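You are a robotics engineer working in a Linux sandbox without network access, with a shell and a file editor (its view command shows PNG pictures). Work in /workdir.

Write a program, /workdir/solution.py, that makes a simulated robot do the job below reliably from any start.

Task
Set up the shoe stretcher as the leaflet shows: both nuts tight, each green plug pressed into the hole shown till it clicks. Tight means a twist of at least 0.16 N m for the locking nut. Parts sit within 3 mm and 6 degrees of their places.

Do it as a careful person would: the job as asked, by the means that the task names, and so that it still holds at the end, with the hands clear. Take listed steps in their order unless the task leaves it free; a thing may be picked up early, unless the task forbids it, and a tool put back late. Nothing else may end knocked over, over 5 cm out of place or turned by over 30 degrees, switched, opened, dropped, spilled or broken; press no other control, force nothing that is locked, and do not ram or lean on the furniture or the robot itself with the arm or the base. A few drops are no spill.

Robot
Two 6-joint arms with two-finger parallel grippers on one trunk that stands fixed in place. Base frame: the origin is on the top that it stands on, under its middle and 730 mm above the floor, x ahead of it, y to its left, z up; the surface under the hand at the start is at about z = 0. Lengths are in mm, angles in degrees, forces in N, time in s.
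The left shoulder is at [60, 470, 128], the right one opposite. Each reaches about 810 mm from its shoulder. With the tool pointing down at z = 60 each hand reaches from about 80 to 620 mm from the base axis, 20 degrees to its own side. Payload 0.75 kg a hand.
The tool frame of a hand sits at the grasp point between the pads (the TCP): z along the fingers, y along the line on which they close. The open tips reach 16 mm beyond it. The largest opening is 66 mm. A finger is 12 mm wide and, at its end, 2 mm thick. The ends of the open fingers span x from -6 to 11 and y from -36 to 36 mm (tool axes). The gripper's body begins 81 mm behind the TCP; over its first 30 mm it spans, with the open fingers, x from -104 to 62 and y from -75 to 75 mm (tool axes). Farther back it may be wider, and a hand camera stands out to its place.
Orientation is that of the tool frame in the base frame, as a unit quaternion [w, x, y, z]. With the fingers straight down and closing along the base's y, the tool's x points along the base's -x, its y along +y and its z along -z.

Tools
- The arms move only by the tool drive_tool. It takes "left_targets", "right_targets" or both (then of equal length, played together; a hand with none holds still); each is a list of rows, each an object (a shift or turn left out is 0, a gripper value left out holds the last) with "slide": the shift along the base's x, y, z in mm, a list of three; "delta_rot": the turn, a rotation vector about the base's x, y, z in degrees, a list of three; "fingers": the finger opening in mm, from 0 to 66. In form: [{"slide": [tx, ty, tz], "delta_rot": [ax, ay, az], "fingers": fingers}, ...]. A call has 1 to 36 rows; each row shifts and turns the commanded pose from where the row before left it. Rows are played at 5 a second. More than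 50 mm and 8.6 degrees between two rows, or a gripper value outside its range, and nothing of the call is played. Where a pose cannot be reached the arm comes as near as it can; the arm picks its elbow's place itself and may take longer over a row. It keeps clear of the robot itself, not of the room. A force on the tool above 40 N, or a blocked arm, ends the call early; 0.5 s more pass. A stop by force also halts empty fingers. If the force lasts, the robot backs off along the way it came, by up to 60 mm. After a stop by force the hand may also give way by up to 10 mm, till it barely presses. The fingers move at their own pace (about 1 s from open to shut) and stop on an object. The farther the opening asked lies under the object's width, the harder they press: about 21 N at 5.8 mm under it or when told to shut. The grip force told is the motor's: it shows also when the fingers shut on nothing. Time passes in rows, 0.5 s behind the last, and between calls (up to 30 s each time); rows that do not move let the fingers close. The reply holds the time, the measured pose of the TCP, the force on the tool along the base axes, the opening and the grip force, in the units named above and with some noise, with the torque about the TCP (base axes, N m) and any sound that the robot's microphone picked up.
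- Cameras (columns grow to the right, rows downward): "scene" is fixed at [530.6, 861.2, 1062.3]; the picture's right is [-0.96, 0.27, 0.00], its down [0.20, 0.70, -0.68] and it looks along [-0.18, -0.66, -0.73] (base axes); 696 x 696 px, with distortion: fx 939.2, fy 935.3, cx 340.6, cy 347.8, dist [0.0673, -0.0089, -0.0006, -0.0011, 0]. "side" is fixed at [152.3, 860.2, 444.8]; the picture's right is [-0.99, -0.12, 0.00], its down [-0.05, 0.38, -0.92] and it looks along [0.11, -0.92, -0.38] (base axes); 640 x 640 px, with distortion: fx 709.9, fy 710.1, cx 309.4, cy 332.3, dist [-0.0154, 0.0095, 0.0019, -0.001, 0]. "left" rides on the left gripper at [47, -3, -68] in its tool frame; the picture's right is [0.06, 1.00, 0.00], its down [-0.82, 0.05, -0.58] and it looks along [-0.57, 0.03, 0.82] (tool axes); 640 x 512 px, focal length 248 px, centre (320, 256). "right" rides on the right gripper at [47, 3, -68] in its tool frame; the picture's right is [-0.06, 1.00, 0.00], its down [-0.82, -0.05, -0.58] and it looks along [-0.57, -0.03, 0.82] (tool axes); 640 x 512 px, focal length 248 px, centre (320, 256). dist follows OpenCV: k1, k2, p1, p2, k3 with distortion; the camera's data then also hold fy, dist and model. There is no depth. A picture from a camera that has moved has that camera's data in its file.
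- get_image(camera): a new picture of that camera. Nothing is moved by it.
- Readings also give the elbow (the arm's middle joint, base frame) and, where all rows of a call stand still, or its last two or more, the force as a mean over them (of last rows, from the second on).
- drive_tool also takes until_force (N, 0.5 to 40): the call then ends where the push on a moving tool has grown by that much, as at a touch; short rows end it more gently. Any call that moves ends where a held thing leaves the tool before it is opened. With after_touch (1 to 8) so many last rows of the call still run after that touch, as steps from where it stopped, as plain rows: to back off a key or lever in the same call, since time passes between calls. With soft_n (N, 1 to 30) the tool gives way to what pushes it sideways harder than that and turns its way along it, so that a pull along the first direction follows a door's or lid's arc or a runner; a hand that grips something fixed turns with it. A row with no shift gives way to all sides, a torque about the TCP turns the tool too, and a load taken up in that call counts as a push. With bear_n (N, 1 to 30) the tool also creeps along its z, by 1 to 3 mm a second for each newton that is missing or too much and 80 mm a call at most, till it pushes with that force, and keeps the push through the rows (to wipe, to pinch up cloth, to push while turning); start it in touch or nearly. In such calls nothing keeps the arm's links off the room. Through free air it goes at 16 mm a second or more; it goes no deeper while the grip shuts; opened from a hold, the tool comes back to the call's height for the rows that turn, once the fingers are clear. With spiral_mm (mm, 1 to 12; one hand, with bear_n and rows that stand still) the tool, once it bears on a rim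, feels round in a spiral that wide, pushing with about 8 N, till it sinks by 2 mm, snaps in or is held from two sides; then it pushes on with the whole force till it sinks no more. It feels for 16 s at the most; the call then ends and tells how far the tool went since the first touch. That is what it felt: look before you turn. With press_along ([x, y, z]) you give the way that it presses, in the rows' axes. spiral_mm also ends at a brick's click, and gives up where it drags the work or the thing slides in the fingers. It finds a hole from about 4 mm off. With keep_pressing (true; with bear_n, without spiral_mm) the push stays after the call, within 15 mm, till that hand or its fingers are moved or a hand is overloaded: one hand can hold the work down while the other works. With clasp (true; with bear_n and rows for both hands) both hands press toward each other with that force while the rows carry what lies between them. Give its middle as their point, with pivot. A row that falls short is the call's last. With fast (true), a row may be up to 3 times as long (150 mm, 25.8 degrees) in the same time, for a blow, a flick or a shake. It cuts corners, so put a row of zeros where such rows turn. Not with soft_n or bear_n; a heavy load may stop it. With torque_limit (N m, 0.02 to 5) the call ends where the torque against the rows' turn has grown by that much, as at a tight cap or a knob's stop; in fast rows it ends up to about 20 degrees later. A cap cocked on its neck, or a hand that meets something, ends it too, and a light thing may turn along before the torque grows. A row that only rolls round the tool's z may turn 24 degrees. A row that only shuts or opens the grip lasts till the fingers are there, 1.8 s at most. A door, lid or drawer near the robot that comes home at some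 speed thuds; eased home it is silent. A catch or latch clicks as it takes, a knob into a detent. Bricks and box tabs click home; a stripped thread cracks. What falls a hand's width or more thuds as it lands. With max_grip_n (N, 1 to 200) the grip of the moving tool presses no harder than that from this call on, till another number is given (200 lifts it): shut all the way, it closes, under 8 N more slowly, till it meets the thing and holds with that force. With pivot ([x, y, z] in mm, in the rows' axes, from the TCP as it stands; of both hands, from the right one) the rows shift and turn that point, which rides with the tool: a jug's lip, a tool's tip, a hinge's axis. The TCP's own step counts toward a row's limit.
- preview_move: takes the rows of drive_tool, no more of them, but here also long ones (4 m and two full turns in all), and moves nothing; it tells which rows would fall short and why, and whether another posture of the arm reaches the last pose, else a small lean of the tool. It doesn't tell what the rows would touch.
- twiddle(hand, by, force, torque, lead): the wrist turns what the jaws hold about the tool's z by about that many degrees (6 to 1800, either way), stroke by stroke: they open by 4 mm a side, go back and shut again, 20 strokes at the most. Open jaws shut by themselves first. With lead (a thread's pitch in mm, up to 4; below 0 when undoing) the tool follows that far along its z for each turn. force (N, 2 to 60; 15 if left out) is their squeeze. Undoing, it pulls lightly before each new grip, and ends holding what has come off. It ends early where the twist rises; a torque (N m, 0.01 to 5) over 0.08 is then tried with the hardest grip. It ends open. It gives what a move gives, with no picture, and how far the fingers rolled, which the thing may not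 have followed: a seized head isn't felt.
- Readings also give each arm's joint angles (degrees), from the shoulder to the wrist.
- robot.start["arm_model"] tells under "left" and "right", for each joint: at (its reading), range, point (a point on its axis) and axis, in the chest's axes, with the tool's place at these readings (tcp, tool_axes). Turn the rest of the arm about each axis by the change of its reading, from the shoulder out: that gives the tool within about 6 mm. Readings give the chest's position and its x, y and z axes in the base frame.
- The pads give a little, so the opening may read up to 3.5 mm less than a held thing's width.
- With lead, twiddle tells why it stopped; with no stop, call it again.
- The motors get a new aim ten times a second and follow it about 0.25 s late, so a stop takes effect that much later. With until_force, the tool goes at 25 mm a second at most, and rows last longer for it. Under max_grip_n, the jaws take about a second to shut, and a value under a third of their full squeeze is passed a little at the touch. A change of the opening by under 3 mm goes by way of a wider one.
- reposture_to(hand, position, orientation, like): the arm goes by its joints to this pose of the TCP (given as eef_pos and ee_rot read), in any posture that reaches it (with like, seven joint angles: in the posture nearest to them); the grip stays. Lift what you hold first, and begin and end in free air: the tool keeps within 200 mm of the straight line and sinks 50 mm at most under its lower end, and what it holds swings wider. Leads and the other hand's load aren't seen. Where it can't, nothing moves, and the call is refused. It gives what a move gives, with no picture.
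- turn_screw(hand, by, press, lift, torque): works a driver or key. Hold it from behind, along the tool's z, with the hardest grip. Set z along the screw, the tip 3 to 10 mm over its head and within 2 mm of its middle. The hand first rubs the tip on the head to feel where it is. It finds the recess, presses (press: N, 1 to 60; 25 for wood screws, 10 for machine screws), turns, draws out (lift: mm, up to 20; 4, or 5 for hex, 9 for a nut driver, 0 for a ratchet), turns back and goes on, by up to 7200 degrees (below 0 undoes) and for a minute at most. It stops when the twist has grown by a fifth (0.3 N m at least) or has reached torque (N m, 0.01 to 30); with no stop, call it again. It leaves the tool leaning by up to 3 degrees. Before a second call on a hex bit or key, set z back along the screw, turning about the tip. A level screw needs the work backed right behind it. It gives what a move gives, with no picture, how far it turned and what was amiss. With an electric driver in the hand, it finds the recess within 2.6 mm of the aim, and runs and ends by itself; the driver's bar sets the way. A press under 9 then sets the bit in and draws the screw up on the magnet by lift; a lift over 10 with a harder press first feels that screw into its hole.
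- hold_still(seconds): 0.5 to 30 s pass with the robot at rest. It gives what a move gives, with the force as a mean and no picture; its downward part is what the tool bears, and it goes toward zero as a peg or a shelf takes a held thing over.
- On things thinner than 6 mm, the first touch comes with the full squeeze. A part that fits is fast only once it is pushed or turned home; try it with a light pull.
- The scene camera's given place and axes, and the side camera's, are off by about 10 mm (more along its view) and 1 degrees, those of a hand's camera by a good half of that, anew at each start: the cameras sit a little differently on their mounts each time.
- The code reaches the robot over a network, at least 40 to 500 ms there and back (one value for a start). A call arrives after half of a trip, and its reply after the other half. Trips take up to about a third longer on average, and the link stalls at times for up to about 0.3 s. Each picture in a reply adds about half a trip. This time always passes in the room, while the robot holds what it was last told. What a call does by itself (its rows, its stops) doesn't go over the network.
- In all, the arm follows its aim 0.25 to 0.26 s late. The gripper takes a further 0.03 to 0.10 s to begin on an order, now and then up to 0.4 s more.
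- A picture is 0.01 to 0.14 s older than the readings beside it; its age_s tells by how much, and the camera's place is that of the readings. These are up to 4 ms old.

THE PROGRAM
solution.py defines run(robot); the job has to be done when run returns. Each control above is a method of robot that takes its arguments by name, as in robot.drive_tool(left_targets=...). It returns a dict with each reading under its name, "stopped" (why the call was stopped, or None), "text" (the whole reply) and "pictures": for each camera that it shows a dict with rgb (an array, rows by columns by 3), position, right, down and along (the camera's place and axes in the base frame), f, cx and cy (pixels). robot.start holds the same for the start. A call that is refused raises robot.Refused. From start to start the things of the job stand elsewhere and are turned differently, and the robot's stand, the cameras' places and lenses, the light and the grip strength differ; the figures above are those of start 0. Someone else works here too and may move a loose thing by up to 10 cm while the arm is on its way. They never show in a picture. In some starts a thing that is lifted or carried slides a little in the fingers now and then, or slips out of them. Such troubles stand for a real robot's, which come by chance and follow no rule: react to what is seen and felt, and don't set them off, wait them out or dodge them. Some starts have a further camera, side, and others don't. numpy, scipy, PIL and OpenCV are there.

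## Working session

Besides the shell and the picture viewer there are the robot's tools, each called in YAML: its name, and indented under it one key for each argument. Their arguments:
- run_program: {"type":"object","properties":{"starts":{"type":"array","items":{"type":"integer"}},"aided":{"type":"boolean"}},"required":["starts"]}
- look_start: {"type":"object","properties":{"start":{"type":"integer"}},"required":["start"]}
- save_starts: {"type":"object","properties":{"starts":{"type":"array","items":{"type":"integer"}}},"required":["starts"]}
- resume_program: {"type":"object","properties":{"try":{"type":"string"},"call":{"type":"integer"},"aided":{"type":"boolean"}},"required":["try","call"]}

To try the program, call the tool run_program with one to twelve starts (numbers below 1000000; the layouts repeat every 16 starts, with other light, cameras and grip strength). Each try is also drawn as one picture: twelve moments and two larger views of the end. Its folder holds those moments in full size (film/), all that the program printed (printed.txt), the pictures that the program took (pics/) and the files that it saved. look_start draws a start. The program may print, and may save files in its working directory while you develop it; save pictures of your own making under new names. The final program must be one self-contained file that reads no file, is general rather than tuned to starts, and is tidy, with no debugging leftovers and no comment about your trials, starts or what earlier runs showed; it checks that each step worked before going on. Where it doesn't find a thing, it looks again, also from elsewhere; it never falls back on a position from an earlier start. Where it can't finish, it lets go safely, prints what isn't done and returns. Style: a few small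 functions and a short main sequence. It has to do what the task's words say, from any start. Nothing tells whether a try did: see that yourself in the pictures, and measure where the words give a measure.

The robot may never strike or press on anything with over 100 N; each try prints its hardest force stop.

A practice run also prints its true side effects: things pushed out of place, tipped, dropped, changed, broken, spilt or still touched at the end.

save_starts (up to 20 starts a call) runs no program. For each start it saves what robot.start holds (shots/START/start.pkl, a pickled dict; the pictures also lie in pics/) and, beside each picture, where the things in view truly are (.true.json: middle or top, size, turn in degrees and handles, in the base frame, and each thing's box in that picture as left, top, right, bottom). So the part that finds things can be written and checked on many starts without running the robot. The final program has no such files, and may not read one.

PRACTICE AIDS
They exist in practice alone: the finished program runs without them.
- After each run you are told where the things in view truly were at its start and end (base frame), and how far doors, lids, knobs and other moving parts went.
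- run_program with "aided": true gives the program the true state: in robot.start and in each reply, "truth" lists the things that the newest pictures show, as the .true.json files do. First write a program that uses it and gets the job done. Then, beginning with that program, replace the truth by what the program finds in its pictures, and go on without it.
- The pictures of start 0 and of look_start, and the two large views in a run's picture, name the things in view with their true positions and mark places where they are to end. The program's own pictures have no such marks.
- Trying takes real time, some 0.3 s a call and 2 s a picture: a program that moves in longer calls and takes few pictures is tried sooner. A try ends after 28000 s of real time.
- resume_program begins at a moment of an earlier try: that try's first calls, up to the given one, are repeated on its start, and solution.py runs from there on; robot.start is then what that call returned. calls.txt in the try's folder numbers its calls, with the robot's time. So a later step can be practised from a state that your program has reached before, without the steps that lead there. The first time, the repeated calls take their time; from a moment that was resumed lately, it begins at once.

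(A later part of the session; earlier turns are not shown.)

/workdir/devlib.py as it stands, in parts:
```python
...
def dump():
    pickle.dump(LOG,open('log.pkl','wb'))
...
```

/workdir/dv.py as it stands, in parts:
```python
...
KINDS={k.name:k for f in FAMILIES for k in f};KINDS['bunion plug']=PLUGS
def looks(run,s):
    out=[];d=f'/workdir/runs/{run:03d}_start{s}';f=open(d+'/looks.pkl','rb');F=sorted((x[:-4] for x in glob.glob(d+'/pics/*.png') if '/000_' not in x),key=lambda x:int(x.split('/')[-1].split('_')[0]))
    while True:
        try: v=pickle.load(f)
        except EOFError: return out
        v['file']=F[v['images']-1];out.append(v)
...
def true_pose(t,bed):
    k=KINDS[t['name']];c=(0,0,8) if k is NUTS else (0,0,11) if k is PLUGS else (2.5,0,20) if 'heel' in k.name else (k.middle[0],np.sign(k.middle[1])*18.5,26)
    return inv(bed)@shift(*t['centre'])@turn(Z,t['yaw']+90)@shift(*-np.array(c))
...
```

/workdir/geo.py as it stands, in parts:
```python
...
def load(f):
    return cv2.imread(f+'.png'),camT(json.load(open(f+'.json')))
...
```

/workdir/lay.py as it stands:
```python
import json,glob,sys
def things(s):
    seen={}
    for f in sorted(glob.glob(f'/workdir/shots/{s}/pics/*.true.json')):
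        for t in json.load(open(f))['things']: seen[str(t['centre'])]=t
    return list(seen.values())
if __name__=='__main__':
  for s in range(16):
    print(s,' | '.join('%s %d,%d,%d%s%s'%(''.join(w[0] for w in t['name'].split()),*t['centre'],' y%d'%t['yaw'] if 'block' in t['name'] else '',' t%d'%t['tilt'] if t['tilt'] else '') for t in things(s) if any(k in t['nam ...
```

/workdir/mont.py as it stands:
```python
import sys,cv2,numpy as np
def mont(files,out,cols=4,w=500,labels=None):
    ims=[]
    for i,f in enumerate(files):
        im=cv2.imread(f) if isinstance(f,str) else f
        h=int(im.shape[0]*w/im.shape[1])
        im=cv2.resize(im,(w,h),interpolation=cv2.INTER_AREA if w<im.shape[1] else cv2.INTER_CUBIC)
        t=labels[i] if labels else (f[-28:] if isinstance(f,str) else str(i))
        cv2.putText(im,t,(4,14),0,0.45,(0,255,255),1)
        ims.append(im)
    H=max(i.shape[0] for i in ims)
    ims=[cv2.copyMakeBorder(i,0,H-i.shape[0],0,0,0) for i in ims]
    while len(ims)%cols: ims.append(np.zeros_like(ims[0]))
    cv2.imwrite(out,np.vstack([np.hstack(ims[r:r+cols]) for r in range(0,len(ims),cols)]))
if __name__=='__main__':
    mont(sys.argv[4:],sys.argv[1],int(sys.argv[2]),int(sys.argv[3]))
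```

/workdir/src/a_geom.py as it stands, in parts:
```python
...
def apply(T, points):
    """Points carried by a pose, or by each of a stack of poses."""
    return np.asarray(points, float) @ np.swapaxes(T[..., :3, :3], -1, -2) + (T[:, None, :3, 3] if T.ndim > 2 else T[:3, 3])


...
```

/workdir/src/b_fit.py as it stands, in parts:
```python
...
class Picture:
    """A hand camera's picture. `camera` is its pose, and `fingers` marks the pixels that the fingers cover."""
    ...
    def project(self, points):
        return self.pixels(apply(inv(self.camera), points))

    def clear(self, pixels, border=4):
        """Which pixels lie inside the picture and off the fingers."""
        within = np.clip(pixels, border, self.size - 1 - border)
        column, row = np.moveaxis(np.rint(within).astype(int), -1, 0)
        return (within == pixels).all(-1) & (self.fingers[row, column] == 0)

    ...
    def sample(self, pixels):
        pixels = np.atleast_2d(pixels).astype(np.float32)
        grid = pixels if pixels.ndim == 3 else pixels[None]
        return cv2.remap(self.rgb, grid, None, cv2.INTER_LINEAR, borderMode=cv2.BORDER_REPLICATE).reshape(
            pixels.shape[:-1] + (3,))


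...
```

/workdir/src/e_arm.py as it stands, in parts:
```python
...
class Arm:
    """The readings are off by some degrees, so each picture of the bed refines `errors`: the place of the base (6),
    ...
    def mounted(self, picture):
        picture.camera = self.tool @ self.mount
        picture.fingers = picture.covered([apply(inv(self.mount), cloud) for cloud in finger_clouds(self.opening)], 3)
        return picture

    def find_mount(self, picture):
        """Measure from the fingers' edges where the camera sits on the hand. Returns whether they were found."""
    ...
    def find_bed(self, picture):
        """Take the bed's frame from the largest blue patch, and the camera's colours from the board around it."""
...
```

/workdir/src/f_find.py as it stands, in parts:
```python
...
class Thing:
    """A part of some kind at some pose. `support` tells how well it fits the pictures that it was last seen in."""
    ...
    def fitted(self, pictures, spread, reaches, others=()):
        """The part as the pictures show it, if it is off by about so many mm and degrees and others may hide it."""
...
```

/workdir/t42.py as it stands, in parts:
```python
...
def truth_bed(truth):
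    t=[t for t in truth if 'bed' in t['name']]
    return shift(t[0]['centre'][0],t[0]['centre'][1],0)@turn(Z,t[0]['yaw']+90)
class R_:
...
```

```bash
cd /workdir && head -40 runs/028_start100/log.txt | cut -c1-900
```

```text
      look#1 left sup 0.78 n 366 [ 2.3  0.9 -3.4  0.2 -0.3  0. ] moving 0.36
      look#2 left sup 0.78 n 435 [-0.6  0.3  0.6 -0.1 -0.4 -0.1] moving 0.62
      look#3 left sup 0.86 n 349 [-1.6  0.6 -0.1  0.  -0.1  0.2] moving 0.45
      look#6 right sup 0.82 n 366 [-0.1 -1.3  0.7  0.1 -0.3  0. ] moving 0.40
      look#8 right sup 0.92 n 455 [ 0.1  0.2  0.   0.   0.  -0. ] moving 0.33
  survey 0 [('dark heel block', 62.0, -355.0, 31.0, 1, 0.92), ('short dark toe block', -210.0, -140.0, 26.0, 0, 1.01), ('long dark toe block', 94.0, -177.0, 37.0, 0, 1.03), ('long pale toe block', 29.0, 188.0, 37.0, 1, 0.76), ('short pale toe block', 41.0, 265.0, 37.0, 14, 0.75), ('pale heel block', 62.0, 355.0, 32.0, 1, 0.66), ('plug', -207.0, 121.0, 14.0, 2, 1.05), ('plug', -146.0, 251.0, 27.0, 4, 1.04), ('plug', -70.0, -213.0, 26.0, 1, 1.05), ('plug', -21.0, -279.0, 27.0, 3, 1.04), ('locking nut', -74.0, -352.0, 26.0, 129, 0.75), ('locking nut', -102.0, 193.0, 18.0, 178, 0.73)]
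CHECK call 43 cpu 35
  move t99 pale heel block left [ 8.7  2.5  6.2 35.   0. ] [ 62. 355.  32.] -> [95. 72. 40.] tilt 1
      look#16 left sup 0.95 n 231 [ 1.5  2.4 -0.   0.4 -0.1  0.6] moving 0.53
    #16 pale heel block sup 0.44 at [ 60.8 354.9  11.6] t1 d [ 0.8  0.1 -0.4  0.5 -0.7  0.5] | true [-0.5 -0.1  0.4] t0 y-90
  TROUBLE the pale heel block is not where it was
CHECK call 48 cpu 38
      look#18 left sup 0.92 n 479 [ 1.8 -1.8 -1.6 -0.1  0.2 -0.2] moving 0.62
  survey 0 [('pale heel block', 62.0, 357.0, 31.0, 6, 0.67)]
CHECK call 52 cpu 52
  move t156 pale heel block left [  9.2   2.7   6.5 -35.    0. ] [ 62. 357.  31.] -> [95. 72. 40.] tilt 7
    #19 pale heel block sup 0.00 at [ 61.9 356.2  11.2] t1 d [ 1.7 -3.3  0.3 -5.6 -0.6 -0.1] | true [-1.5 -0.9  0.8] t0 y-90
  TROUBLE the pale heel block is not where it was
CHECK call 57 cpu 54
      look#21 left sup 0.93 n 473 [ 1.7 -1.8 -2.2 -0.   0.2 -0.2] moving 0.60
  survey 0 [('pale heel block', 57.0, 354.0, 35.0, 87, 0.7)]
CHECK call 61 cpu 66
      look#22 left sup 0.79 n 339 [-0.1 -1.1  1.6  0.  -0.1  0.2] moving 0.31
    #23 pale heel block sup 0.00 at [ 56.4 369.3  34.6] t91 d [-0.7 -5.1  2.1  3.8  0.9 -6.5] | true [ 7.9  5.6 -3.9] t0 y-90
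  TROUBLE the pale heel block is not where it was
CHECK call 67 cpu 67
      look#25 left sup 0.93 n 477 [ 1.  -1.2 -1.9  0.   0.2 -0.2] moving 0.58
  survey 0 [('pale heel block', 63.0, 352.0, 32.0, 7, 0.62)]
CHECK call 71 cpu 80
  move t232 pale heel block left [11.   2.1  0.1 -5.   0. ] [ 63. 352.  32.] -> [-230.   -8.    0.] tilt 8
      look#26 left sup 0.94 n 216 [ 0.1  2.1  1.5 -0.  -0.2  0.3] moving 0.41
    #26 pale heel block sup 0.00 at [ 61.5 350.6  11.6] t7 d [ 0.4  0.8 -0.8  0.6 -0.2  1. ] | true [-0.9  2.   0.6] t0 y-90
  TROUBLE the pale heel block is not where it was
CHECK call 76 cpu 82
      look#28 left sup 0.92 n 480 [ 1.4 -1.4 -2.2  0.   0.2 -0.2] moving 0.52
  survey 0 [('pale heel block', 58.0, 354.0, 37.0, 88, 0.6)]
CHECK call 80 cpu 90
    #30 pale heel block sup 0.00 at [ 63.3 372.5  36.2] t96 d [ 5.5 -1.9  2.   7.2 -3.9 -7.7] | true [ 1.8  2.4 -4. ] t0 y-90
  TROUBLE the pale heel block is not where it was
CHECK call 86 cpu 90
```

View /workdir/runs/028_start96/film.png

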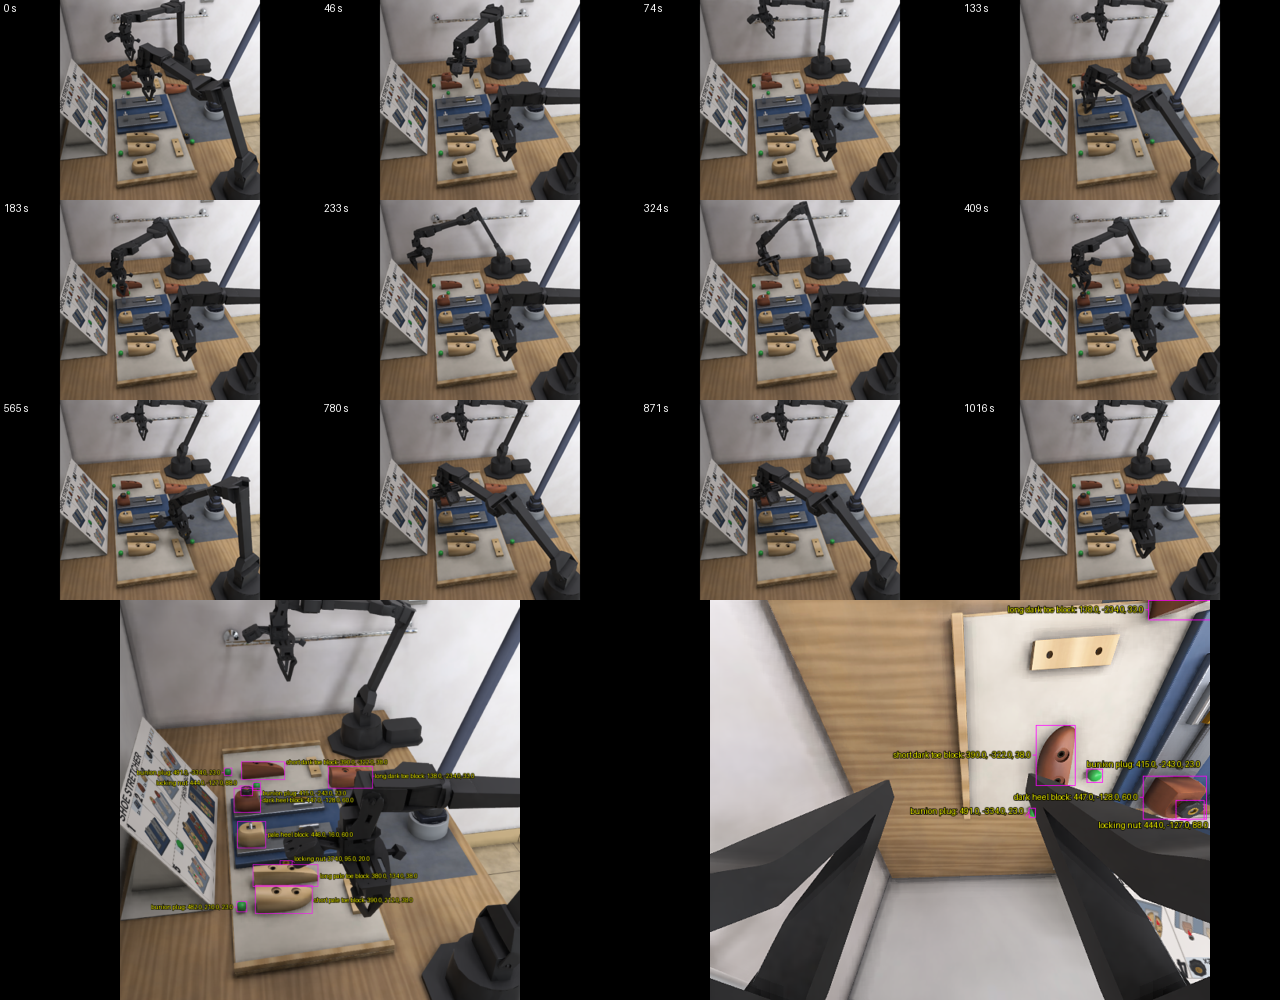

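```bash
cd /workdir && cat >> dv.py <<'EOF'
def rawlooks(run,s):
    out=[];f=open(f'/workdir/runs/{run:03d}_start{s}/looks.pkl','rb')
    while True:
        try: out.append(pickle.load(f))
        except EOFError: return out
EOF
python3 - <<'EOF'
from dv import *
for v in rawlooks(28,96):
    if 66<=v['n']<=75: print(v['n'],v['call'],v['tool'][:3,3].round(1),'open %.0f'%v['opening'],[(t['centre'],t['yaw'],t['tilt']) for t in v['truth'] if 'nut' in t['name'] and t['centre'][1]>-60])
EOF
sed -n 415,445p runs/028_start96/calls.txt | tr '\n' ';'; ls -la tmp | head -40
```

```text
66 383 [ 87.9  74.5 138.4] open 28 [([443.0, 16.0, 127.0], 45.0, 1)]
67 389 [ 88.   75.2 123.7] open 28 [([443.0, 16.0, 113.0], 45.0, 1)]
68 417 [ 79.7  79.4 140.9] open 66 [([444.0, 16.0, 96.0], 45.0, 0)]
69 419 [ 91.1  75.  144. ] open 44 [([444.0, 16.0, 96.0], 45.0, 0)]
70 421 [ 90.4  74.3 136.1] open 44 [([444.0, 16.0, 96.0], 45.0, 0)]
71 430 [ 92.7  74.9 113.7] open 44 [([449.0, 17.0, 97.0], 89.0, 34)]
72 438 [ 94.   73.3 112.1] open 45 [([374.0, 95.0, 20.0], -130.0, 180)]
73 445 [ 92.2  78.6 137.4] open 44 [([374.0, 95.0, 20.0], -130.0, 180)]
74 447 [ 92.1  77.8 143.4] open 44 [([374.0, 95.0, 20.0], -130.0, 180)]
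75 458 [ 93.2  78.8 141.4] open 44 [([374.0, 95.0, 20.0], -130.0, 180)]
415 604.6 s drive_tool;416 606.0 s drive_tool;417 606.0 s get_image;418 612.2 s drive_tool;419 612.3 s get_image;420 619.2 s drive_tool;421 619.2 s get_image;422 620.7 s drive_tool;423 621.4 s drive_tool;424 622.2 s drive_tool;425 625.6 s drive_tool;426 627.7 s drive_tool;427 631.7 s drive_tool;428 632.8 s drive_tool;429 636.4 s drive_tool;430 636.4 s get_image;431 639.9 s drive_tool;432 643.3 s drive_tool;433 646.6 s drive_tool;434 648.8 s drive_tool;435 652.8 s drive_tool;436 655.0 s drive_tool;437 658.5 s drive_tool;438 658.6 s get_image;439 662.0 s drive_tool;440 665.6 s drive_tool;441 666.9 s drive_tool;442 668.7 s drive_tool;443 669.4 s reposture_to;444 676.1 s drive_tool;445 676.2 s get_image;total 12976
drwxr-xr-x  7 agent agent    4096 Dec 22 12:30 .
drwxr-xr-x 11 agent agent    4096 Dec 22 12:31 ..
-rw-r--r--  1 agent agent   26716 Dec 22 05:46 R.pkl
-rw-r--r--  1 agent agent 1406717 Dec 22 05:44 a.png
-rw-r--r--  1 agent agent 4407015 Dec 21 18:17 b.png
-rw-r--r--  1 agent agent    1325 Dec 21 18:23 cams.pkl
-rw-r--r--  1 agent agent    4755 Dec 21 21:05 devlib_old.py
-rw-r--r--  1 agent agent   85162 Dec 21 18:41 log.pkl
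-rw-r--r--  1 agent agent  950745 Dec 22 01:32 m.png
-rw-r--r--  1 agent agent 1450133 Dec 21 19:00 m2.png
drwxr-xr-x  2 agent agent    4096 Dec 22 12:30 mock_start1
drwxr-xr-x  2 agent agent    4096 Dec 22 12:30 mock_start10
drwxr-xr-x  2 agent agent    4096 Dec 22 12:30 mock_start17
drwxr-xr-x  2 agent agent    4096 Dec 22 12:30 mock_start2
-rw-r--r--  1 agent agent    5445 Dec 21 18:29 mounts.pkl
-rw-r--r--  1 agent agent 4182795 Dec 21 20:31 nuts.pkl
-rw-r--r--  1 agent agent    1137 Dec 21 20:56 o1.txt
-rw-r--r--  1 agent agent    1212 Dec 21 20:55 o2.txt
-rw-r--r--  1 agent agent  690673 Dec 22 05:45 plugaims.pkl
drwxr-xr-x  2 agent agent    4096 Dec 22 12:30 src_v1
-rw-r--r--  1 agent agent    8848 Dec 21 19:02 toe.pkl
```

View /workdir/runs/028_start100/film.png

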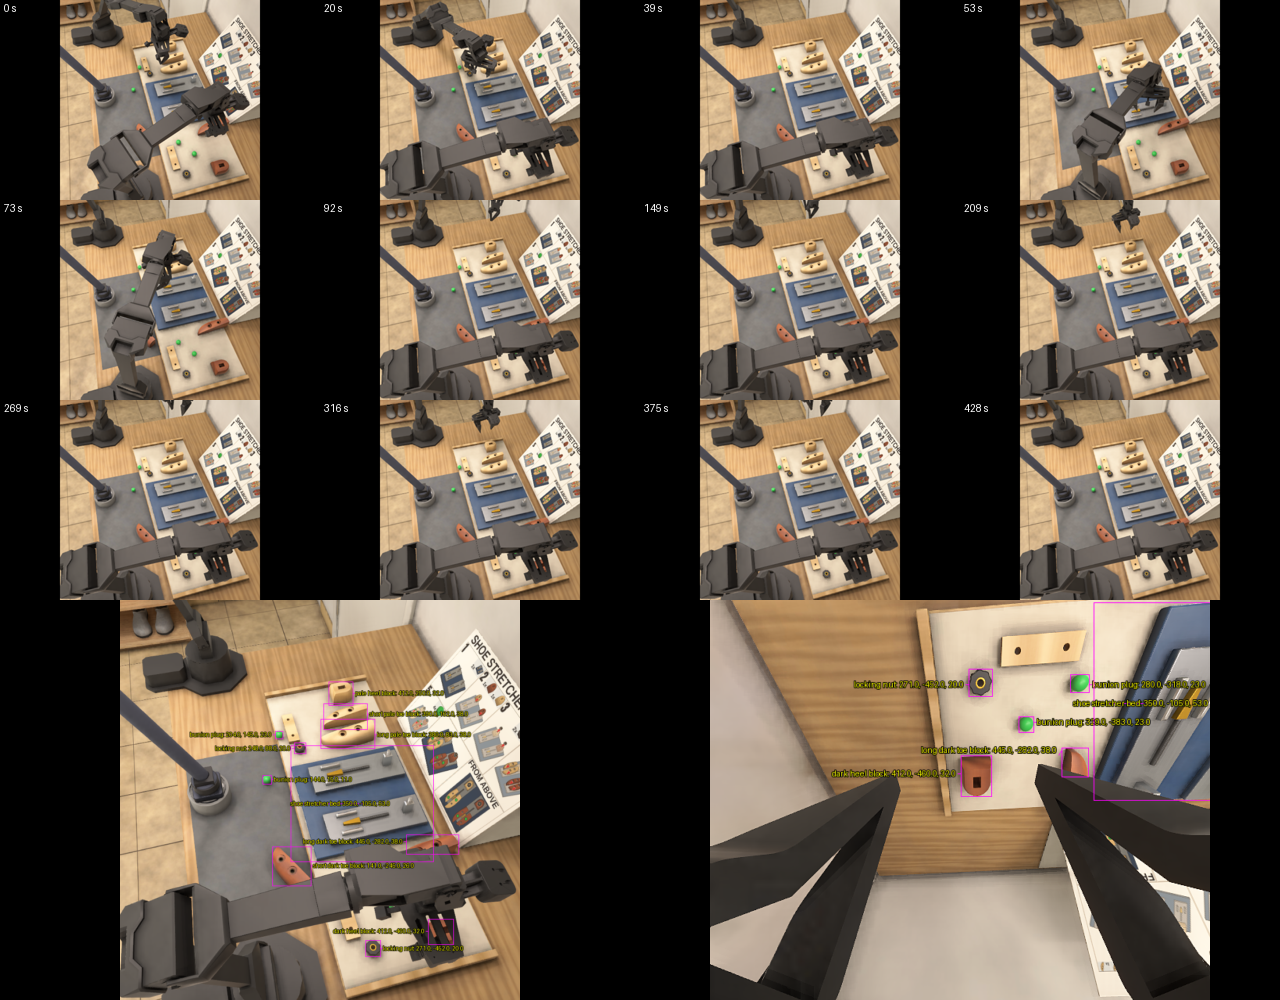

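```bash
cd /workdir && cat > t77.py <<'EOF'
import glob,re,numpy as np
np.set_printoptions(precision=1,suppress=True,linewidth=200)
num=lambda s:[float(x) for x in re.findall(r'-?\d+\.?\d*',s)]
R={}
for f in sorted(glob.glob('runs/02[3-8]*/log.txt')):
    cur=None
    for l in open(f):
        if l.startswith('  tighten'): w=l.split();cur=(w[1],'far' if num(l.split('[')[1])[2]<50 else 'near');st=[];first=None;ang=num(l.split('[')[1]);lean=w[3]
        elif cur and 'steady' in l: st.append(num(l.split(']')[0]))
        elif cur and l.startswith('    stroke'): turned=num(l)[0]
        elif cur and 'spun' in l:
            z=num(l.split(']')[0])[2]-111
            if turned==0: R.setdefault(cur,[]).append((f[5:-8],ang[2],lean,st[-1][2],z,num(l.split('F [')[1])[2]));pend=R[cur]
            st=[]
for k,v in R.items():
    a=np.array([x[3:] for x in v]);d=a[:,1]-a[:,0];print(k,len(v),'before',a[:,0].mean().round(1),a[:,0].std().round(1),'rise',np.sort(d))
    print([(x[0],x[1],x[2],x[3]) for x,e in zip(v,d) if e>1.5])
EOF
python3 t77.py; grep -h "turned" runs/02[3-8]*/log.txt | awk '{print $2}' | sort -n | tr '\n' ' '
```

```text
('right', 'near') 36 before 0.5 1.6 rise [-2.9 -2.2 -2.  -1.6 -1.5 -1.4 -1.  -0.9 -0.9 -0.8 -0.8 -0.8 -0.8 -0.7 -0.7 -0.7 -0.7 -0.6 -0.5 -0.5 -0.5 -0.3 -0.2 -0.2 -0.2 -0.1 -0.1 -0.1 -0.  -0.  -0.   0.   0.2  0.2  0.3  1.5]
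[]
('left', 'far') 42 before 0.6 2.3 rise [-10.7  -9.6  -6.9  -5.2  -3.9  -3.7  -3.1  -2.2  -2.2  -2.   -1.7  -1.1  -1.   -0.9  -0.9  -0.8  -0.7  -0.3  -0.3   0.    0.1   0.2   0.2   0.3   0.4   0.5   0.5   0.7   0.8   1.1   1.2   2.5   2.7
   2.9   2.9   3.    3.3   3.4   3.7   4.1   4.3   4.3]
[('023_start59', 33.0, '8', -3.2), ('023_start63', 43.0, '0', -0.7), ('024_start57', 38.0, '0', -2.2), ('024_start60', 39.0, '8', 1.2), ('026_start72', 35.0, '8', -3.4), ('026_start78', 38.0, '8', -0.3), ('027_start85', 34.0, '8', 1.2), ('027_start91', 32.0, '8', 0.1), ('028_start101', 35.0, '8', -1.1), ('028_start121', 37.0, '0', 1.0), ('028_start96', 34.0, '8', -2.2)]
('right', 'far') 17 before -0.1 2.0 rise [-4.2 -3.3 -3.1 -1.3 -1.2 -1.  -0.7 -0.7 -0.2  0.2  0.6  0.6  0.6  1.1  2.5  3.1  5.1]
[('027_start84', 38.0, '6', -0.9), ('027_start95', 40.0, '0', -4.3), ('028_start121', 42.0, '0', -2.2)]
2153 2154 2155 2156 2158 2161 2162 2164 2167 2167 2171 2171 2173 2173 2174 2175 2175 2175 2177 2178 2180 2180 2183 2184 2185 2186 2188 2190 2190 2190 2191 2192 2194 2195 2198 2199 2200 2201 2201 2201 2204 2205 2206 2209 2212 2214 2217 2218 2218 2218 2218 2219 2219 2222 2223 2224 2226 2229 2233 2235 2237 2238 2247 2249 2249 2251 2252 2253 2258 2262 2262 2263 2263 2264 2270 2274 2276 2281 2295 2331 2400 2477 2480 2484 2487 2494 2502 2510 2516 2542 2590 2819 2849 3553 
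```

save_starts:
  starts: [100,96,200,201,202,203,204,205,206,207,208,209,210,211,212,213,214,215,216,217]

```text
shots/100: start.pkl, pics/000_scene.true.json, pics/000_right.true.json, pics/000_left.true.json, pics/000_side.true.json
shots/96: start.pkl, pics/000_scene.true.json, pics/000_right.true.json, pics/000_left.true.json, pics/000_side.true.json
shots/200: start.pkl, pics/000_scene.true.json, pics/000_right.true.json, pics/000_left.true.json, pics/000_side.true.json
shots/201: start.pkl, pics/000_scene.true.json, pics/000_right.true.json, pics/000_left.true.json, pics/000_side.true.json
shots/202: start.pkl, pics/000_scene.true.json, pics/000_right.true.json, pics/000_left.true.json, pics/000_side.true.json
shots/203: start.pkl, pics/000_scene.true.json, pics/000_right.true.json, pics/000_left.true.json, pics/000_side.true.json
shots/204: start.pkl, pics/000_scene.true.json, pics/000_right.true.json, pics/000_left.true.json, pics/000_side.true.json
shots/205: start.pkl, pics/000_scene.true.json, pics/000_right.true.json, pics/000_left.true.json, pics/000_side.true.json
shots/206: start.pkl, pics/000_scene.true.json, pics/000_right.true.json, pics/000_left.true.json, pics/000_side.true.json
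shots/207: start.pkl, pics/000_scene.true.json, pics/000_right.true.json, pics/000_left.true.json, pics/000_side.true.json
shots/208: start.pkl, pics/000_scene.true.json, pics/000_right.true.json, pics/000_left.true.json, pics/000_side.true.json
shots/209: start.pkl, pics/000_scene.true.json, pics/000_right.true.json, pics/000_left.true.json, pics/000_side.true.json
shots/210: start.pkl, pics/000_scene.true.json, pics/000_right.true.json, pics/000_left.true.json, pics/000_side.true.json
shots/211: start.pkl, pics/000_scene.true.json, pics/000_right.true.json, pics/000_left.true.json, pics/000_side.true.json
shots/212: start.pkl, pics/000_scene.true.json, pics/000_right.true.json, pics/000_left.true.json, pics/000_side.true.json
shots/213: start.pkl, pics/000_scene.true.json, pics/000_right.true.json, pics/000_left.true.json, pics/000_side.true.json
shots/214: start.pkl, pics/000_scene.true.json, pics/000_right.true.json, pics/000_left.true.json, pics/000_side.true.json
shots/215: start.pkl, pics/000_scene.true.json, pics/000_right.true.json, pics/000_left.true.json, pics/000_side.true.json
shots/216: start.pkl, pics/000_scene.true.json, pics/000_right.true.json, pics/000_left.true.json, pics/000_side.true.json
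shots/217: start.pkl, pics/000_scene.true.json, pics/000_right.true.json, pics/000_left.true.json, pics/000_side.true.json
```

```bash
cd /workdir && cat > t78.py <<'EOF'
# start pictures -> located, white-balanced; fits of the blocks at their true poses
from dv import *
from t42 import R_,truth_bed
from lay import things as layout
def startpics(s):
    f=f'tmp/sp{s}.pkl';st=pickle.load(open(f'shots/{s}/start.pkl','rb'))
    if not os.path.exists(f):
        R=R_();R.start=st;out=[]
        for name,side in (('left',1),('right',-1)):
            a=Arm(R,name,side);p=a.mounted(Picture(st['pictures'][name]))
            if a.find_mount(p) and a.find_bed(p): out.append((name,a.gain,p.camera,np.packbits(p.fingers)))
        pickle.dump(out,open(f,'wb'))
    L=layout(s);bed=truth_bed(L);things=[Thing(KINDS[t['name']],true_pose(t,bed)) for t in L if t['name'] in KINDS and t['tilt']<3];out={}
    for name,gain,cam,fing in pickle.load(open(f,'rb')):
        p=Picture(st['pictures'][name],gain);p.camera=cam;p.fingers=np.unpackbits(fing).reshape(512,640);p.gain=gain;out[name]=p
    return out,things
def uv(c): return -np.diff(np.log(c+5),axis=-1)
def colours(p,t):
    px=p.project(apply(t.pose,t.kind.middle+0.7*(t.kind.body.points-t.kind.middle)));return p.sample(px)[p.clear(px)]
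if __name__=='__main__':
  for s in map(int,sys.argv[1:]):
    P,things=startpics(s)
    for name,p in P.items():
        out=''
        for w in ('pale','dark'):
            C=[colours(p,t) for t in things if w in t.kind.name];C=np.vstack(C) if C else []
            if len(C)>10: out+=' %s %s b%3.0f'%(w,np.median(uv(C),0),np.median(C[:,0]))+' '+str([round(float(f.support),2) for t in things if w in t.kind.name and (f:=t.fitted([p],(4,4,1,1.5,1.5,4),(7,4,2.5),[o for o in things if o is not t])).score!=0]).ljust(18)
        print(s,name[0],p.gain,out,flush=True)
EOF
(python3 t78.py 100 96 200 201 202 203 204 205 206 207 0 1 2 3 4 5 6 7 > o0.txt & python3 t78.py 208 209 210 211 212 213 214 215 216 217 8 9 10 11 12 13 14 15 > o1.txt; wait); cat o0.txt o1.txt; python3 -c "
import pickle,glob
for s in (100,96,97,98,99): d=pickle.load(open(sorted(glob.glob(f'runs/028_start{s}/check*.pkl'))[0],'rb'));print(s,[a['gain'].round(2) for a in d['arms']])"
```

```text
100 l [0.75 0.73 0.77]  pale [0.18 0.32] b190 [0.87, 0.84, 0.81] dark [0.53 0.32] b162 [1.05]            
100 r [0.83 0.86 0.89]  dark [0.51 0.34] b137 [0.91, 0.87]      
96 l [0.92 0.92 0.88]  pale [0.18 0.31] b199 [0.9, 0.97, 0.93] 
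200 l [0.84 1.02 1.1 ]  pale [0.16 0.34] b172 [1.04, 0.93]       dark [0.49 0.38] b109 [1.05]            
200 r [0.92 0.93 0.92]  dark [0.5  0.34] b129 [1.04, 0.98, 0.91]
201 l [0.84 0.93 0.98]  pale [0.17 0.34] b189 [0.96, 0.99, 1.01] dark [0.49 0.36] b104 [1.02]            
201 r [1.05 1.14 1.19]  pale [0.18 0.39] b166 [0.88, 0.0]        dark [0.51 0.36] b129 [1.05, 1.0, 0.89] 
202 l [0.89 0.9  0.89]  pale [0.17 0.32] b202 [1.0, 0.99, 0.95] 
202 r [0.85 0.88 0.87]  pale [0.18 0.35] b173 [1.02, 0.8, 0.0]   dark [0.5  0.35] b148 [0.99, 0.99, 0.81]
203 l [1.02 1.01 1.  ]  pale [0.18 0.34] b184 [1.04, 0.94]       dark [0.48 0.33] b123 [0.97, 0.0]       
203 r [1.   0.95 0.9 ]  pale [0.18 0.35] b102 [1.05]             dark [0.47 0.32] b137 [1.04, 0.99, 0.82]
204 r [0.99 1.01 0.93]  dark [0.5  0.33] b114 [1.01, 1.01, 0.92]
205 l [1.12 1.1  1.07]  pale [0.19 0.33] b196 [0.91, 0.83, 0.95] dark [0.48 0.29] b140 [1.05, 0.0]       
205 r [1.37 1.34 1.29]  pale [0.21 0.36] b148 [1.04]             dark [0.49 0.29] b154 [1.0, 0.98, 0.92] 
206 l [0.9  0.9  0.94]  pale [0.16 0.34] b196 [0.99, 0.91]       dark [0.5  0.35] b112 [0.98, 0.0]       
206 r [0.77 0.77 0.81]  dark [0.49 0.34] b120 [1.02, 0.95, 0.84]
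207 l [0.9  0.88 0.91]  pale [0.17 0.3 ] b191 [0.92, 0.99, 0.91]
207 r [1.14 1.08 1.05]  pale [0.19 0.37] b167 [1.05]             dark [0.49 0.32] b129 [1.05, 0.93]      
0 l [0.95 0.95 0.95]  pale [0.18 0.34] b195 [0.96, 0.92, 0.93]
0 r [0.98 0.98 0.98]  pale [0.19 0.36] b140 [1.05]             dark [0.5  0.34] b136 [0.98, 0.86]      
1 l [0.98 0.97 1.  ]  pale [0.15 0.26] b209 [0.96, 0.95, 0.97]
1 r [0.9  0.91 0.89]  pale [0.18 0.35] b153 [1.03, 0.89, 0.87] dark [0.49 0.33] b125 [1.04, 0.97, 0.9] 
2 l [1.04 1.09 1.16]  pale [0.18 0.35] b180 [1.04, 0.99, 0.94] dark [0.5  0.36] b117 [0.87, 0.97]      
2 r [0.99 1.04 1.11]  pale [0.22 0.43] b 98 [0.0]              dark [0.51 0.35] b125 [1.05, 1.0, 0.0]  
3 l [0.86 0.86 0.82]  pale [0.15 0.34] b166 [1.02, 0.83]       dark [0.42 0.28] b143 [1.05]            
3 r [0.79 0.77 0.74]  pale [0.21 0.38] b108 [1.02]             dark [0.5  0.33] b126 [0.99, 0.77]      
4 l [1.05 1.11 1.17]  pale [0.18 0.32] b204 [0.87, 0.97, 0.96] dark [0.49 0.31] b146 [1.04]            
4 r [1.   1.07 1.08]  dark [0.5  0.31] b139 [0.81, 0.84]      
5 l [0.95 0.98 1.  ]  pale [0.16 0.34] b198 [1.05, 0.93, 0.94] dark [0.45 0.34] b100 [1.05]            
5 r [0.87 0.86 0.85]  pale [0.2  0.38] b140 [1.01, 0.71]       dark [0.48 0.32] b117 [1.02, 0.96]      
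6 l [1.29 1.35 1.49]  pale [0.18 0.3 ] b197 [1.0, 0.86, 0.86]  dark [0.5  0.31] b138 [0.96]            
6 r [1.03 1.04 1.05]  dark [0.49 0.33] b137 [0.97, 0.98, 0.91]
7 l [1.12 1.16 1.18]  pale [0.14 0.3 ] b187 [1.02, 0.95, 0.96] dark [0.44 0.31] b101 [1.05]            
7 r [1.25 1.32 1.31]  pale [0.18 0.4 ] b123 [1.06]             dark [0.49 0.34] b127 [1.05, 1.0, 0.93] 
208 l [1.13 1.06 1.04]  pale [0.18 0.32] b206 [1.04, 0.98, 0.97] dark [0.49 0.34] b102 [0.99, 0.0]       
209 l [0.87 0.99 1.15]  pale [0.1  0.25] b199 [0.99, 0.94, 0.89] dark [0.43 0.31] b117 [1.05]            
209 r [1.09 1.06 1.06]  pale [0.2  0.36] b127 [1.05]             dark [0.5  0.36] b138 [1.05, 1.01, 0.87]
210 l [1.06 1.04 1.02]  pale [0.17 0.35] b176 [1.03, 0.81, 0.97] dark [0.48 0.34] b112 [0.95, 0.0]       
210 r [1.35 0.97 0.8 ]  dark [0.47 0.3 ] b111 [1.04, 1.0]       
211 l [1.17 1.25 1.31]  pale [0.19 0.34] b178 [1.0, 0.94]        dark [0.49 0.35] b132 [1.05]            
211 r [1.04 1.08 1.09]  dark [0.51 0.34] b124 [0.9, 0.87]       
212 l [0.95 0.98 0.98]  pale [0.18 0.35] b188 [1.04, 0.84, 0.96] dark [0.49 0.31] b138 [1.05]            
212 r [0.99 1.02 1.05]  dark [0.52 0.32] b130 [0.96, 0.9]       
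213 l [1.28 1.27 1.3 ]  pale [0.17 0.32] b194 [0.95, 0.98, 0.94] dark [0.49 0.33] b127 [1.05]            
213 r [0.99 1.02 1.01]  pale [0.19 0.38] b147 [1.03, 0.0]        dark [0.5  0.33] b136 [1.0, 0.96, 0.88] 
214 l [1.05 1.07 1.14]  pale [0.17 0.32] b190 [1.05, 0.91, 0.93] dark [0.49 0.33] b126 [1.0, 0.0]        
214 r [0.89 0.95 1.  ]  dark [0.5  0.33] b136 [1.0, 1.0, 0.91]  
215 l [0.94 0.99 1.01]  pale [0.15 0.33] b188 [1.03, 0.97, 0.96]
215 r [1.06 1.1  1.12]  pale [0.18 0.36] b141 [1.05, 0.0]        dark [0.48 0.34] b141 [1.05, 1.01, 0.95]
216 l [1.13 1.15 1.17]  pale [0.17 0.35] b173 [1.03, 0.92]       dark [0.47 0.34] b100 [1.05]            
216 r [1.08 1.09 1.05]  dark [0.5  0.33] b126 [1.05, 1.0, 0.93] 
217 l [1.08 1.1  1.12]  pale [0.17 0.34] b203 [0.96, 0.98, 0.92] dark [0.5  0.36] b137 [0.8]             
217 r [0.9  0.91 0.89]  pale [0.17 0.33] b173 [0.99, 0.95, 0.0]  dark [0.48 0.31] b134 [1.05, 0.99, 1.02]
8 l [1.08 1.06 1.09]  pale [0.18 0.32] b203 [1.04, 0.0]        dark [0.48 0.31] b128 [1.01, 0.0]       
8 r [1.05 1.05 1.08]  pale [0.18 0.33] b192 [1.04]             dark [0.49 0.31] b131 [1.04, 0.99, 0.84]
9 l [0.93 0.97 0.96]  pale [0.14 0.32] b186 [1.01, 0.87, 0.94]
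9 r [1.02 1.01 0.97]  pale [0.2  0.37] b146 [0.98, 0.0]        dark [0.5  0.33] b119 [1.05, 1.0, 0.96] 
10 l [1.05 1.07 1.11]  pale [0.17 0.32] b197 [1.04, 0.86, 0.98]
10 r [1.25 1.24 1.24]  pale [0.2  0.37] b158 [1.04, 0.78, 0.0]  dark [0.53 0.36] b130 [0.96, 0.99, 0.83]
11 l [1.17 1.13 1.1 ]  pale [0.19 0.35] b186 [1.01, 0.95]       dark [0.49 0.33] b128 [1.05]            
11 r [0.99 1.   0.98]  pale [0.19 0.34] b104 [1.05, 0.0]        dark [0.49 0.32] b137 [0.93, 0.97, 0.85]
12 l [1.13 1.17 1.23]  pale [0.14 0.28] b192 [0.89, 0.95, 0.82]
12 r [1.19 1.17 1.15]  pale [0.21 0.38] b112 [1.04]             dark [0.5  0.32] b120 [0.97, 0.92, 0.83]
13 r [0.89 0.85 0.83]  dark [0.49 0.32] b126 [0.99, 1.01, 0.89]
14 l [1.24 1.24 1.22]  pale [0.17 0.3 ] b226 [0.98, 0.9]        dark [0.49 0.32] b136 [1.0, 0.0]        
14 r [1.16 1.15 1.11]  dark [0.49 0.32] b128 [1.04, 0.99, 0.96]
15 l [0.83 0.83 0.86]  pale [0.13 0.19] b203 [0.97, 0.94, 0.95]
15 r [0.84 0.81 0.77]  pale [0.18 0.33] b164 [1.01, 0.0]        dark [0.48 0.33] b122 [1.05, 0.87]      
100 [array([0.75, 0.71, 0.72]), array([0.84, 0.88, 0.92])]
96 [array([0.92, 0.92, 0.87]), array([0.77, 0.75, 0.69])]
97 [array([0.91, 0.89, 0.85]), array([1.05, 1.06, 1.04])]
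98 [array([0.89, 0.89, 0.87]), array([0.94, 0.95, 0.95])]
99 [array([0.93, 0.94, 0.92]), array([0.95, 0.98, 0.95])]
```

save_starts:
  starts: [218,219,220,221,222,223,224,225,226,227,228,229,230,231,232,233,234,235,236,237]

```text
shots/218: start.pkl, pics/000_scene.true.json, pics/000_right.true.json, pics/000_left.true.json, pics/000_side.true.json
shots/219: start.pkl, pics/000_scene.true.json, pics/000_right.true.json, pics/000_left.true.json, pics/000_side.true.json
shots/220: start.pkl, pics/000_scene.true.json, pics/000_right.true.json, pics/000_left.true.json, pics/000_side.true.json
shots/221: start.pkl, pics/000_scene.true.json, pics/000_right.true.json, pics/000_left.true.json, pics/000_side.true.json
shots/222: start.pkl, pics/000_scene.true.json, pics/000_right.true.json, pics/000_left.true.json, pics/000_side.true.json
shots/223: start.pkl, pics/000_scene.true.json, pics/000_right.true.json, pics/000_left.true.json, pics/000_side.true.json
shots/224: start.pkl, pics/000_scene.true.json, pics/000_right.true.json, pics/000_left.true.json, pics/000_side.true.json
shots/225: start.pkl, pics/000_scene.true.json, pics/000_right.true.json, pics/000_left.true.json, pics/000_side.true.json
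shots/226: start.pkl, pics/000_scene.true.json, pics/000_right.true.json, pics/000_left.true.json, pics/000_side.true.json
shots/227: start.pkl, pics/000_scene.true.json, pics/000_right.true.json, pics/000_left.true.json, pics/000_side.true.json
shots/228: start.pkl, pics/000_scene.true.json, pics/000_right.true.json, pics/000_left.true.json, pics/000_side.true.json
shots/229: start.pkl, pics/000_scene.true.json, pics/000_right.true.json, pics/000_left.true.json, pics/000_side.true.json
shots/230: start.pkl, pics/000_scene.true.json, pics/000_right.true.json, pics/000_left.true.json, pics/000_side.true.json
shots/231: start.pkl, pics/000_scene.true.json, pics/000_right.true.json, pics/000_left.true.json, pics/000_side.true.json
shots/232: start.pkl, pics/000_scene.true.json, pics/000_right.true.json, pics/000_left.true.json, pics/000_side.true.json
shots/233: start.pkl, pics/000_scene.true.json, pics/000_right.true.json, pics/000_left.true.json, pics/000_side.true.json
shots/234: start.pkl, pics/000_scene.true.json, pics/000_right.true.json, pics/000_left.true.json, pics/000_side.true.json
shots/235: start.pkl, pics/000_scene.true.json, pics/000_right.true.json, pics/000_left.true.json, pics/000_side.true.json
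shots/236: start.pkl, pics/000_scene.true.json, pics/000_right.true.json, pics/000_left.true.json, pics/000_side.true.json
shots/237: start.pkl, pics/000_scene.true.json, pics/000_right.true.json, pics/000_left.true.json, pics/000_side.true.json
```

save_starts:
  starts: [238,239,240,241,242,243,244,245,246,247,248,249,250,251,252,253,254,255,256,257]

```text
shots/238: start.pkl, pics/000_scene.true.json, pics/000_right.true.json, pics/000_left.true.json, pics/000_side.true.json
shots/239: start.pkl, pics/000_scene.true.json, pics/000_right.true.json, pics/000_left.true.json, pics/000_side.true.json
shots/240: start.pkl, pics/000_scene.true.json, pics/000_right.true.json, pics/000_left.true.json, pics/000_side.true.json
shots/241: start.pkl, pics/000_scene.true.json, pics/000_right.true.json, pics/000_left.true.json, pics/000_side.true.json
shots/242: start.pkl, pics/000_scene.true.json, pics/000_right.true.json, pics/000_left.true.json, pics/000_side.true.json
shots/243: start.pkl, pics/000_scene.true.json, pics/000_right.true.json, pics/000_left.true.json, pics/000_side.true.json
shots/244: start.pkl, pics/000_scene.true.json, pics/000_right.true.json, pics/000_left.true.json, pics/000_side.true.json
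shots/245: start.pkl, pics/000_scene.true.json, pics/000_right.true.json, pics/000_left.true.json, pics/000_side.true.json
shots/246: start.pkl, pics/000_scene.true.json, pics/000_right.true.json, pics/000_left.true.json, pics/000_side.true.json
shots/247: start.pkl, pics/000_scene.true.json, pics/000_right.true.json, pics/000_left.true.json, pics/000_side.true.json
shots/248: start.pkl, pics/000_scene.true.json, pics/000_right.true.json, pics/000_left.true.json, pics/000_side.true.json
shots/249: start.pkl, pics/000_scene.true.json, pics/000_right.true.json, pics/000_left.true.json, pics/000_side.true.json
shots/250: start.pkl, pics/000_scene.true.json, pics/000_right.true.json, pics/000_left.true.json, pics/000_side.true.json
shots/251: start.pkl, pics/000_scene.true.json, pics/000_right.true.json, pics/000_left.true.json, pics/000_side.true.json
shots/252: start.pkl, pics/000_scene.true.json, pics/000_right.true.json, pics/000_left.true.json, pics/000_side.true.json
shots/253: start.pkl, pics/000_scene.true.json, pics/000_right.true.json, pics/000_left.true.json, pics/000_side.true.json
shots/254: start.pkl, pics/000_scene.true.json, pics/000_right.true.json, pics/000_left.true.json, pics/000_side.true.json
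shots/255: start.pkl, pics/000_scene.true.json, pics/000_right.true.json, pics/000_left.true.json, pics/000_side.true.json
shots/256: start.pkl, pics/000_scene.true.json, pics/000_right.true.json, pics/000_left.true.json, pics/000_side.true.json
shots/257: start.pkl, pics/000_scene.true.json, pics/000_right.true.json, pics/000_left.true.json, pics/000_side.true.json
```

save_starts:
  starts: [258,259,260,261,262,263,264,265,266,267,268,269,270,271,272,273,274,275,276,277]

```text
shots/258: start.pkl, pics/000_scene.true.json, pics/000_right.true.json, pics/000_left.true.json, pics/000_side.true.json
shots/259: start.pkl, pics/000_scene.true.json, pics/000_right.true.json, pics/000_left.true.json, pics/000_side.true.json
shots/260: start.pkl, pics/000_scene.true.json, pics/000_right.true.json, pics/000_left.true.json, pics/000_side.true.json
shots/261: start.pkl, pics/000_scene.true.json, pics/000_right.true.json, pics/000_left.true.json, pics/000_side.true.json
shots/262: start.pkl, pics/000_scene.true.json, pics/000_right.true.json, pics/000_left.true.json, pics/000_side.true.json
shots/263: start.pkl, pics/000_scene.true.json, pics/000_right.true.json, pics/000_left.true.json, pics/000_side.true.json
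shots/264: start.pkl, pics/000_scene.true.json, pics/000_right.true.json, pics/000_left.true.json, pics/000_side.true.json
shots/265: start.pkl, pics/000_scene.true.json, pics/000_right.true.json, pics/000_left.true.json, pics/000_side.true.json
shots/266: start.pkl, pics/000_scene.true.json, pics/000_right.true.json, pics/000_left.true.json, pics/000_side.true.json
shots/267: start.pkl, pics/000_scene.true.json, pics/000_right.true.json, pics/000_left.true.json, pics/000_side.true.json
shots/268: start.pkl, pics/000_scene.true.json, pics/000_right.true.json, pics/000_left.true.json, pics/000_side.true.json
shots/269: start.pkl, pics/000_scene.true.json, pics/000_right.true.json, pics/000_left.true.json, pics/000_side.true.json
shots/270: start.pkl, pics/000_scene.true.json, pics/000_right.true.json, pics/000_left.true.json, pics/000_side.true.json
shots/271: start.pkl, pics/000_scene.true.json, pics/000_right.true.json, pics/000_left.true.json, pics/000_side.true.json
shots/272: start.pkl, pics/000_scene.true.json, pics/000_right.true.json, pics/000_left.true.json, pics/000_side.true.json
shots/273: start.pkl, pics/000_scene.true.json, pics/000_right.true.json, pics/000_left.true.json, pics/000_side.true.json
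shots/274: start.pkl, pics/000_scene.true.json, pics/000_right.true.json, pics/000_left.true.json, pics/000_side.true.json
shots/275: start.pkl, pics/000_scene.true.json, pics/000_right.true.json, pics/000_left.true.json, pics/000_side.true.json
shots/276: start.pkl, pics/000_scene.true.json, pics/000_right.true.json, pics/000_left.true.json, pics/000_side.true.json
shots/277: start.pkl, pics/000_scene.true.json, pics/000_right.true.json, pics/000_left.true.json, pics/000_side.true.json
```

save_starts:
  starts: [278,279,280,281,282,283,284,285,286,287,288,289,290,291,292,293,294,295,296,297]

```text
shots/278: start.pkl, pics/000_scene.true.json, pics/000_right.true.json, pics/000_left.true.json, pics/000_side.true.json
shots/279: start.pkl, pics/000_scene.true.json, pics/000_right.true.json, pics/000_left.true.json, pics/000_side.true.json
shots/280: start.pkl, pics/000_scene.true.json, pics/000_right.true.json, pics/000_left.true.json, pics/000_side.true.json
shots/281: start.pkl, pics/000_scene.true.json, pics/000_right.true.json, pics/000_left.true.json, pics/000_side.true.json
shots/282: start.pkl, pics/000_scene.true.json, pics/000_right.true.json, pics/000_left.true.json, pics/000_side.true.json
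shots/283: start.pkl, pics/000_scene.true.json, pics/000_right.true.json, pics/000_left.true.json, pics/000_side.true.json
shots/284: start.pkl, pics/000_scene.true.json, pics/000_right.true.json, pics/000_left.true.json, pics/000_side.true.json
shots/285: start.pkl, pics/000_scene.true.json, pics/000_right.true.json, pics/000_left.true.json, pics/000_side.true.json
shots/286: start.pkl, pics/000_scene.true.json, pics/000_right.true.json, pics/000_left.true.json, pics/000_side.true.json
shots/287: start.pkl, pics/000_scene.true.json, pics/000_right.true.json, pics/000_left.true.json, pics/000_side.true.json
shots/288: start.pkl, pics/000_scene.true.json, pics/000_right.true.json, pics/000_left.true.json, pics/000_side.true.json
shots/289: start.pkl, pics/000_scene.true.json, pics/000_right.true.json, pics/000_left.true.json, pics/000_side.true.json
shots/290: start.pkl, pics/000_scene.true.json, pics/000_right.true.json, pics/000_left.true.json, pics/000_side.true.json
shots/291: start.pkl, pics/000_scene.true.json, pics/000_right.true.json, pics/000_left.true.json, pics/000_side.true.json
shots/292: start.pkl, pics/000_scene.true.json, pics/000_right.true.json, pics/000_left.true.json, pics/000_side.true.json
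shots/293: start.pkl, pics/000_scene.true.json, pics/000_right.true.json, pics/000_left.true.json, pics/000_side.true.json
shots/294: start.pkl, pics/000_scene.true.json, pics/000_right.true.json, pics/000_left.true.json, pics/000_side.true.json
shots/295: start.pkl, pics/000_scene.true.json, pics/000_right.true.json, pics/000_left.true.json, pics/000_side.true.json
shots/296: start.pkl, pics/000_scene.true.json, pics/000_right.true.json, pics/000_left.true.json, pics/000_side.true.json
shots/297: start.pkl, pics/000_scene.true.json, pics/000_right.true.json, pics/000_left.true.json, pics/000_side.true.json
```

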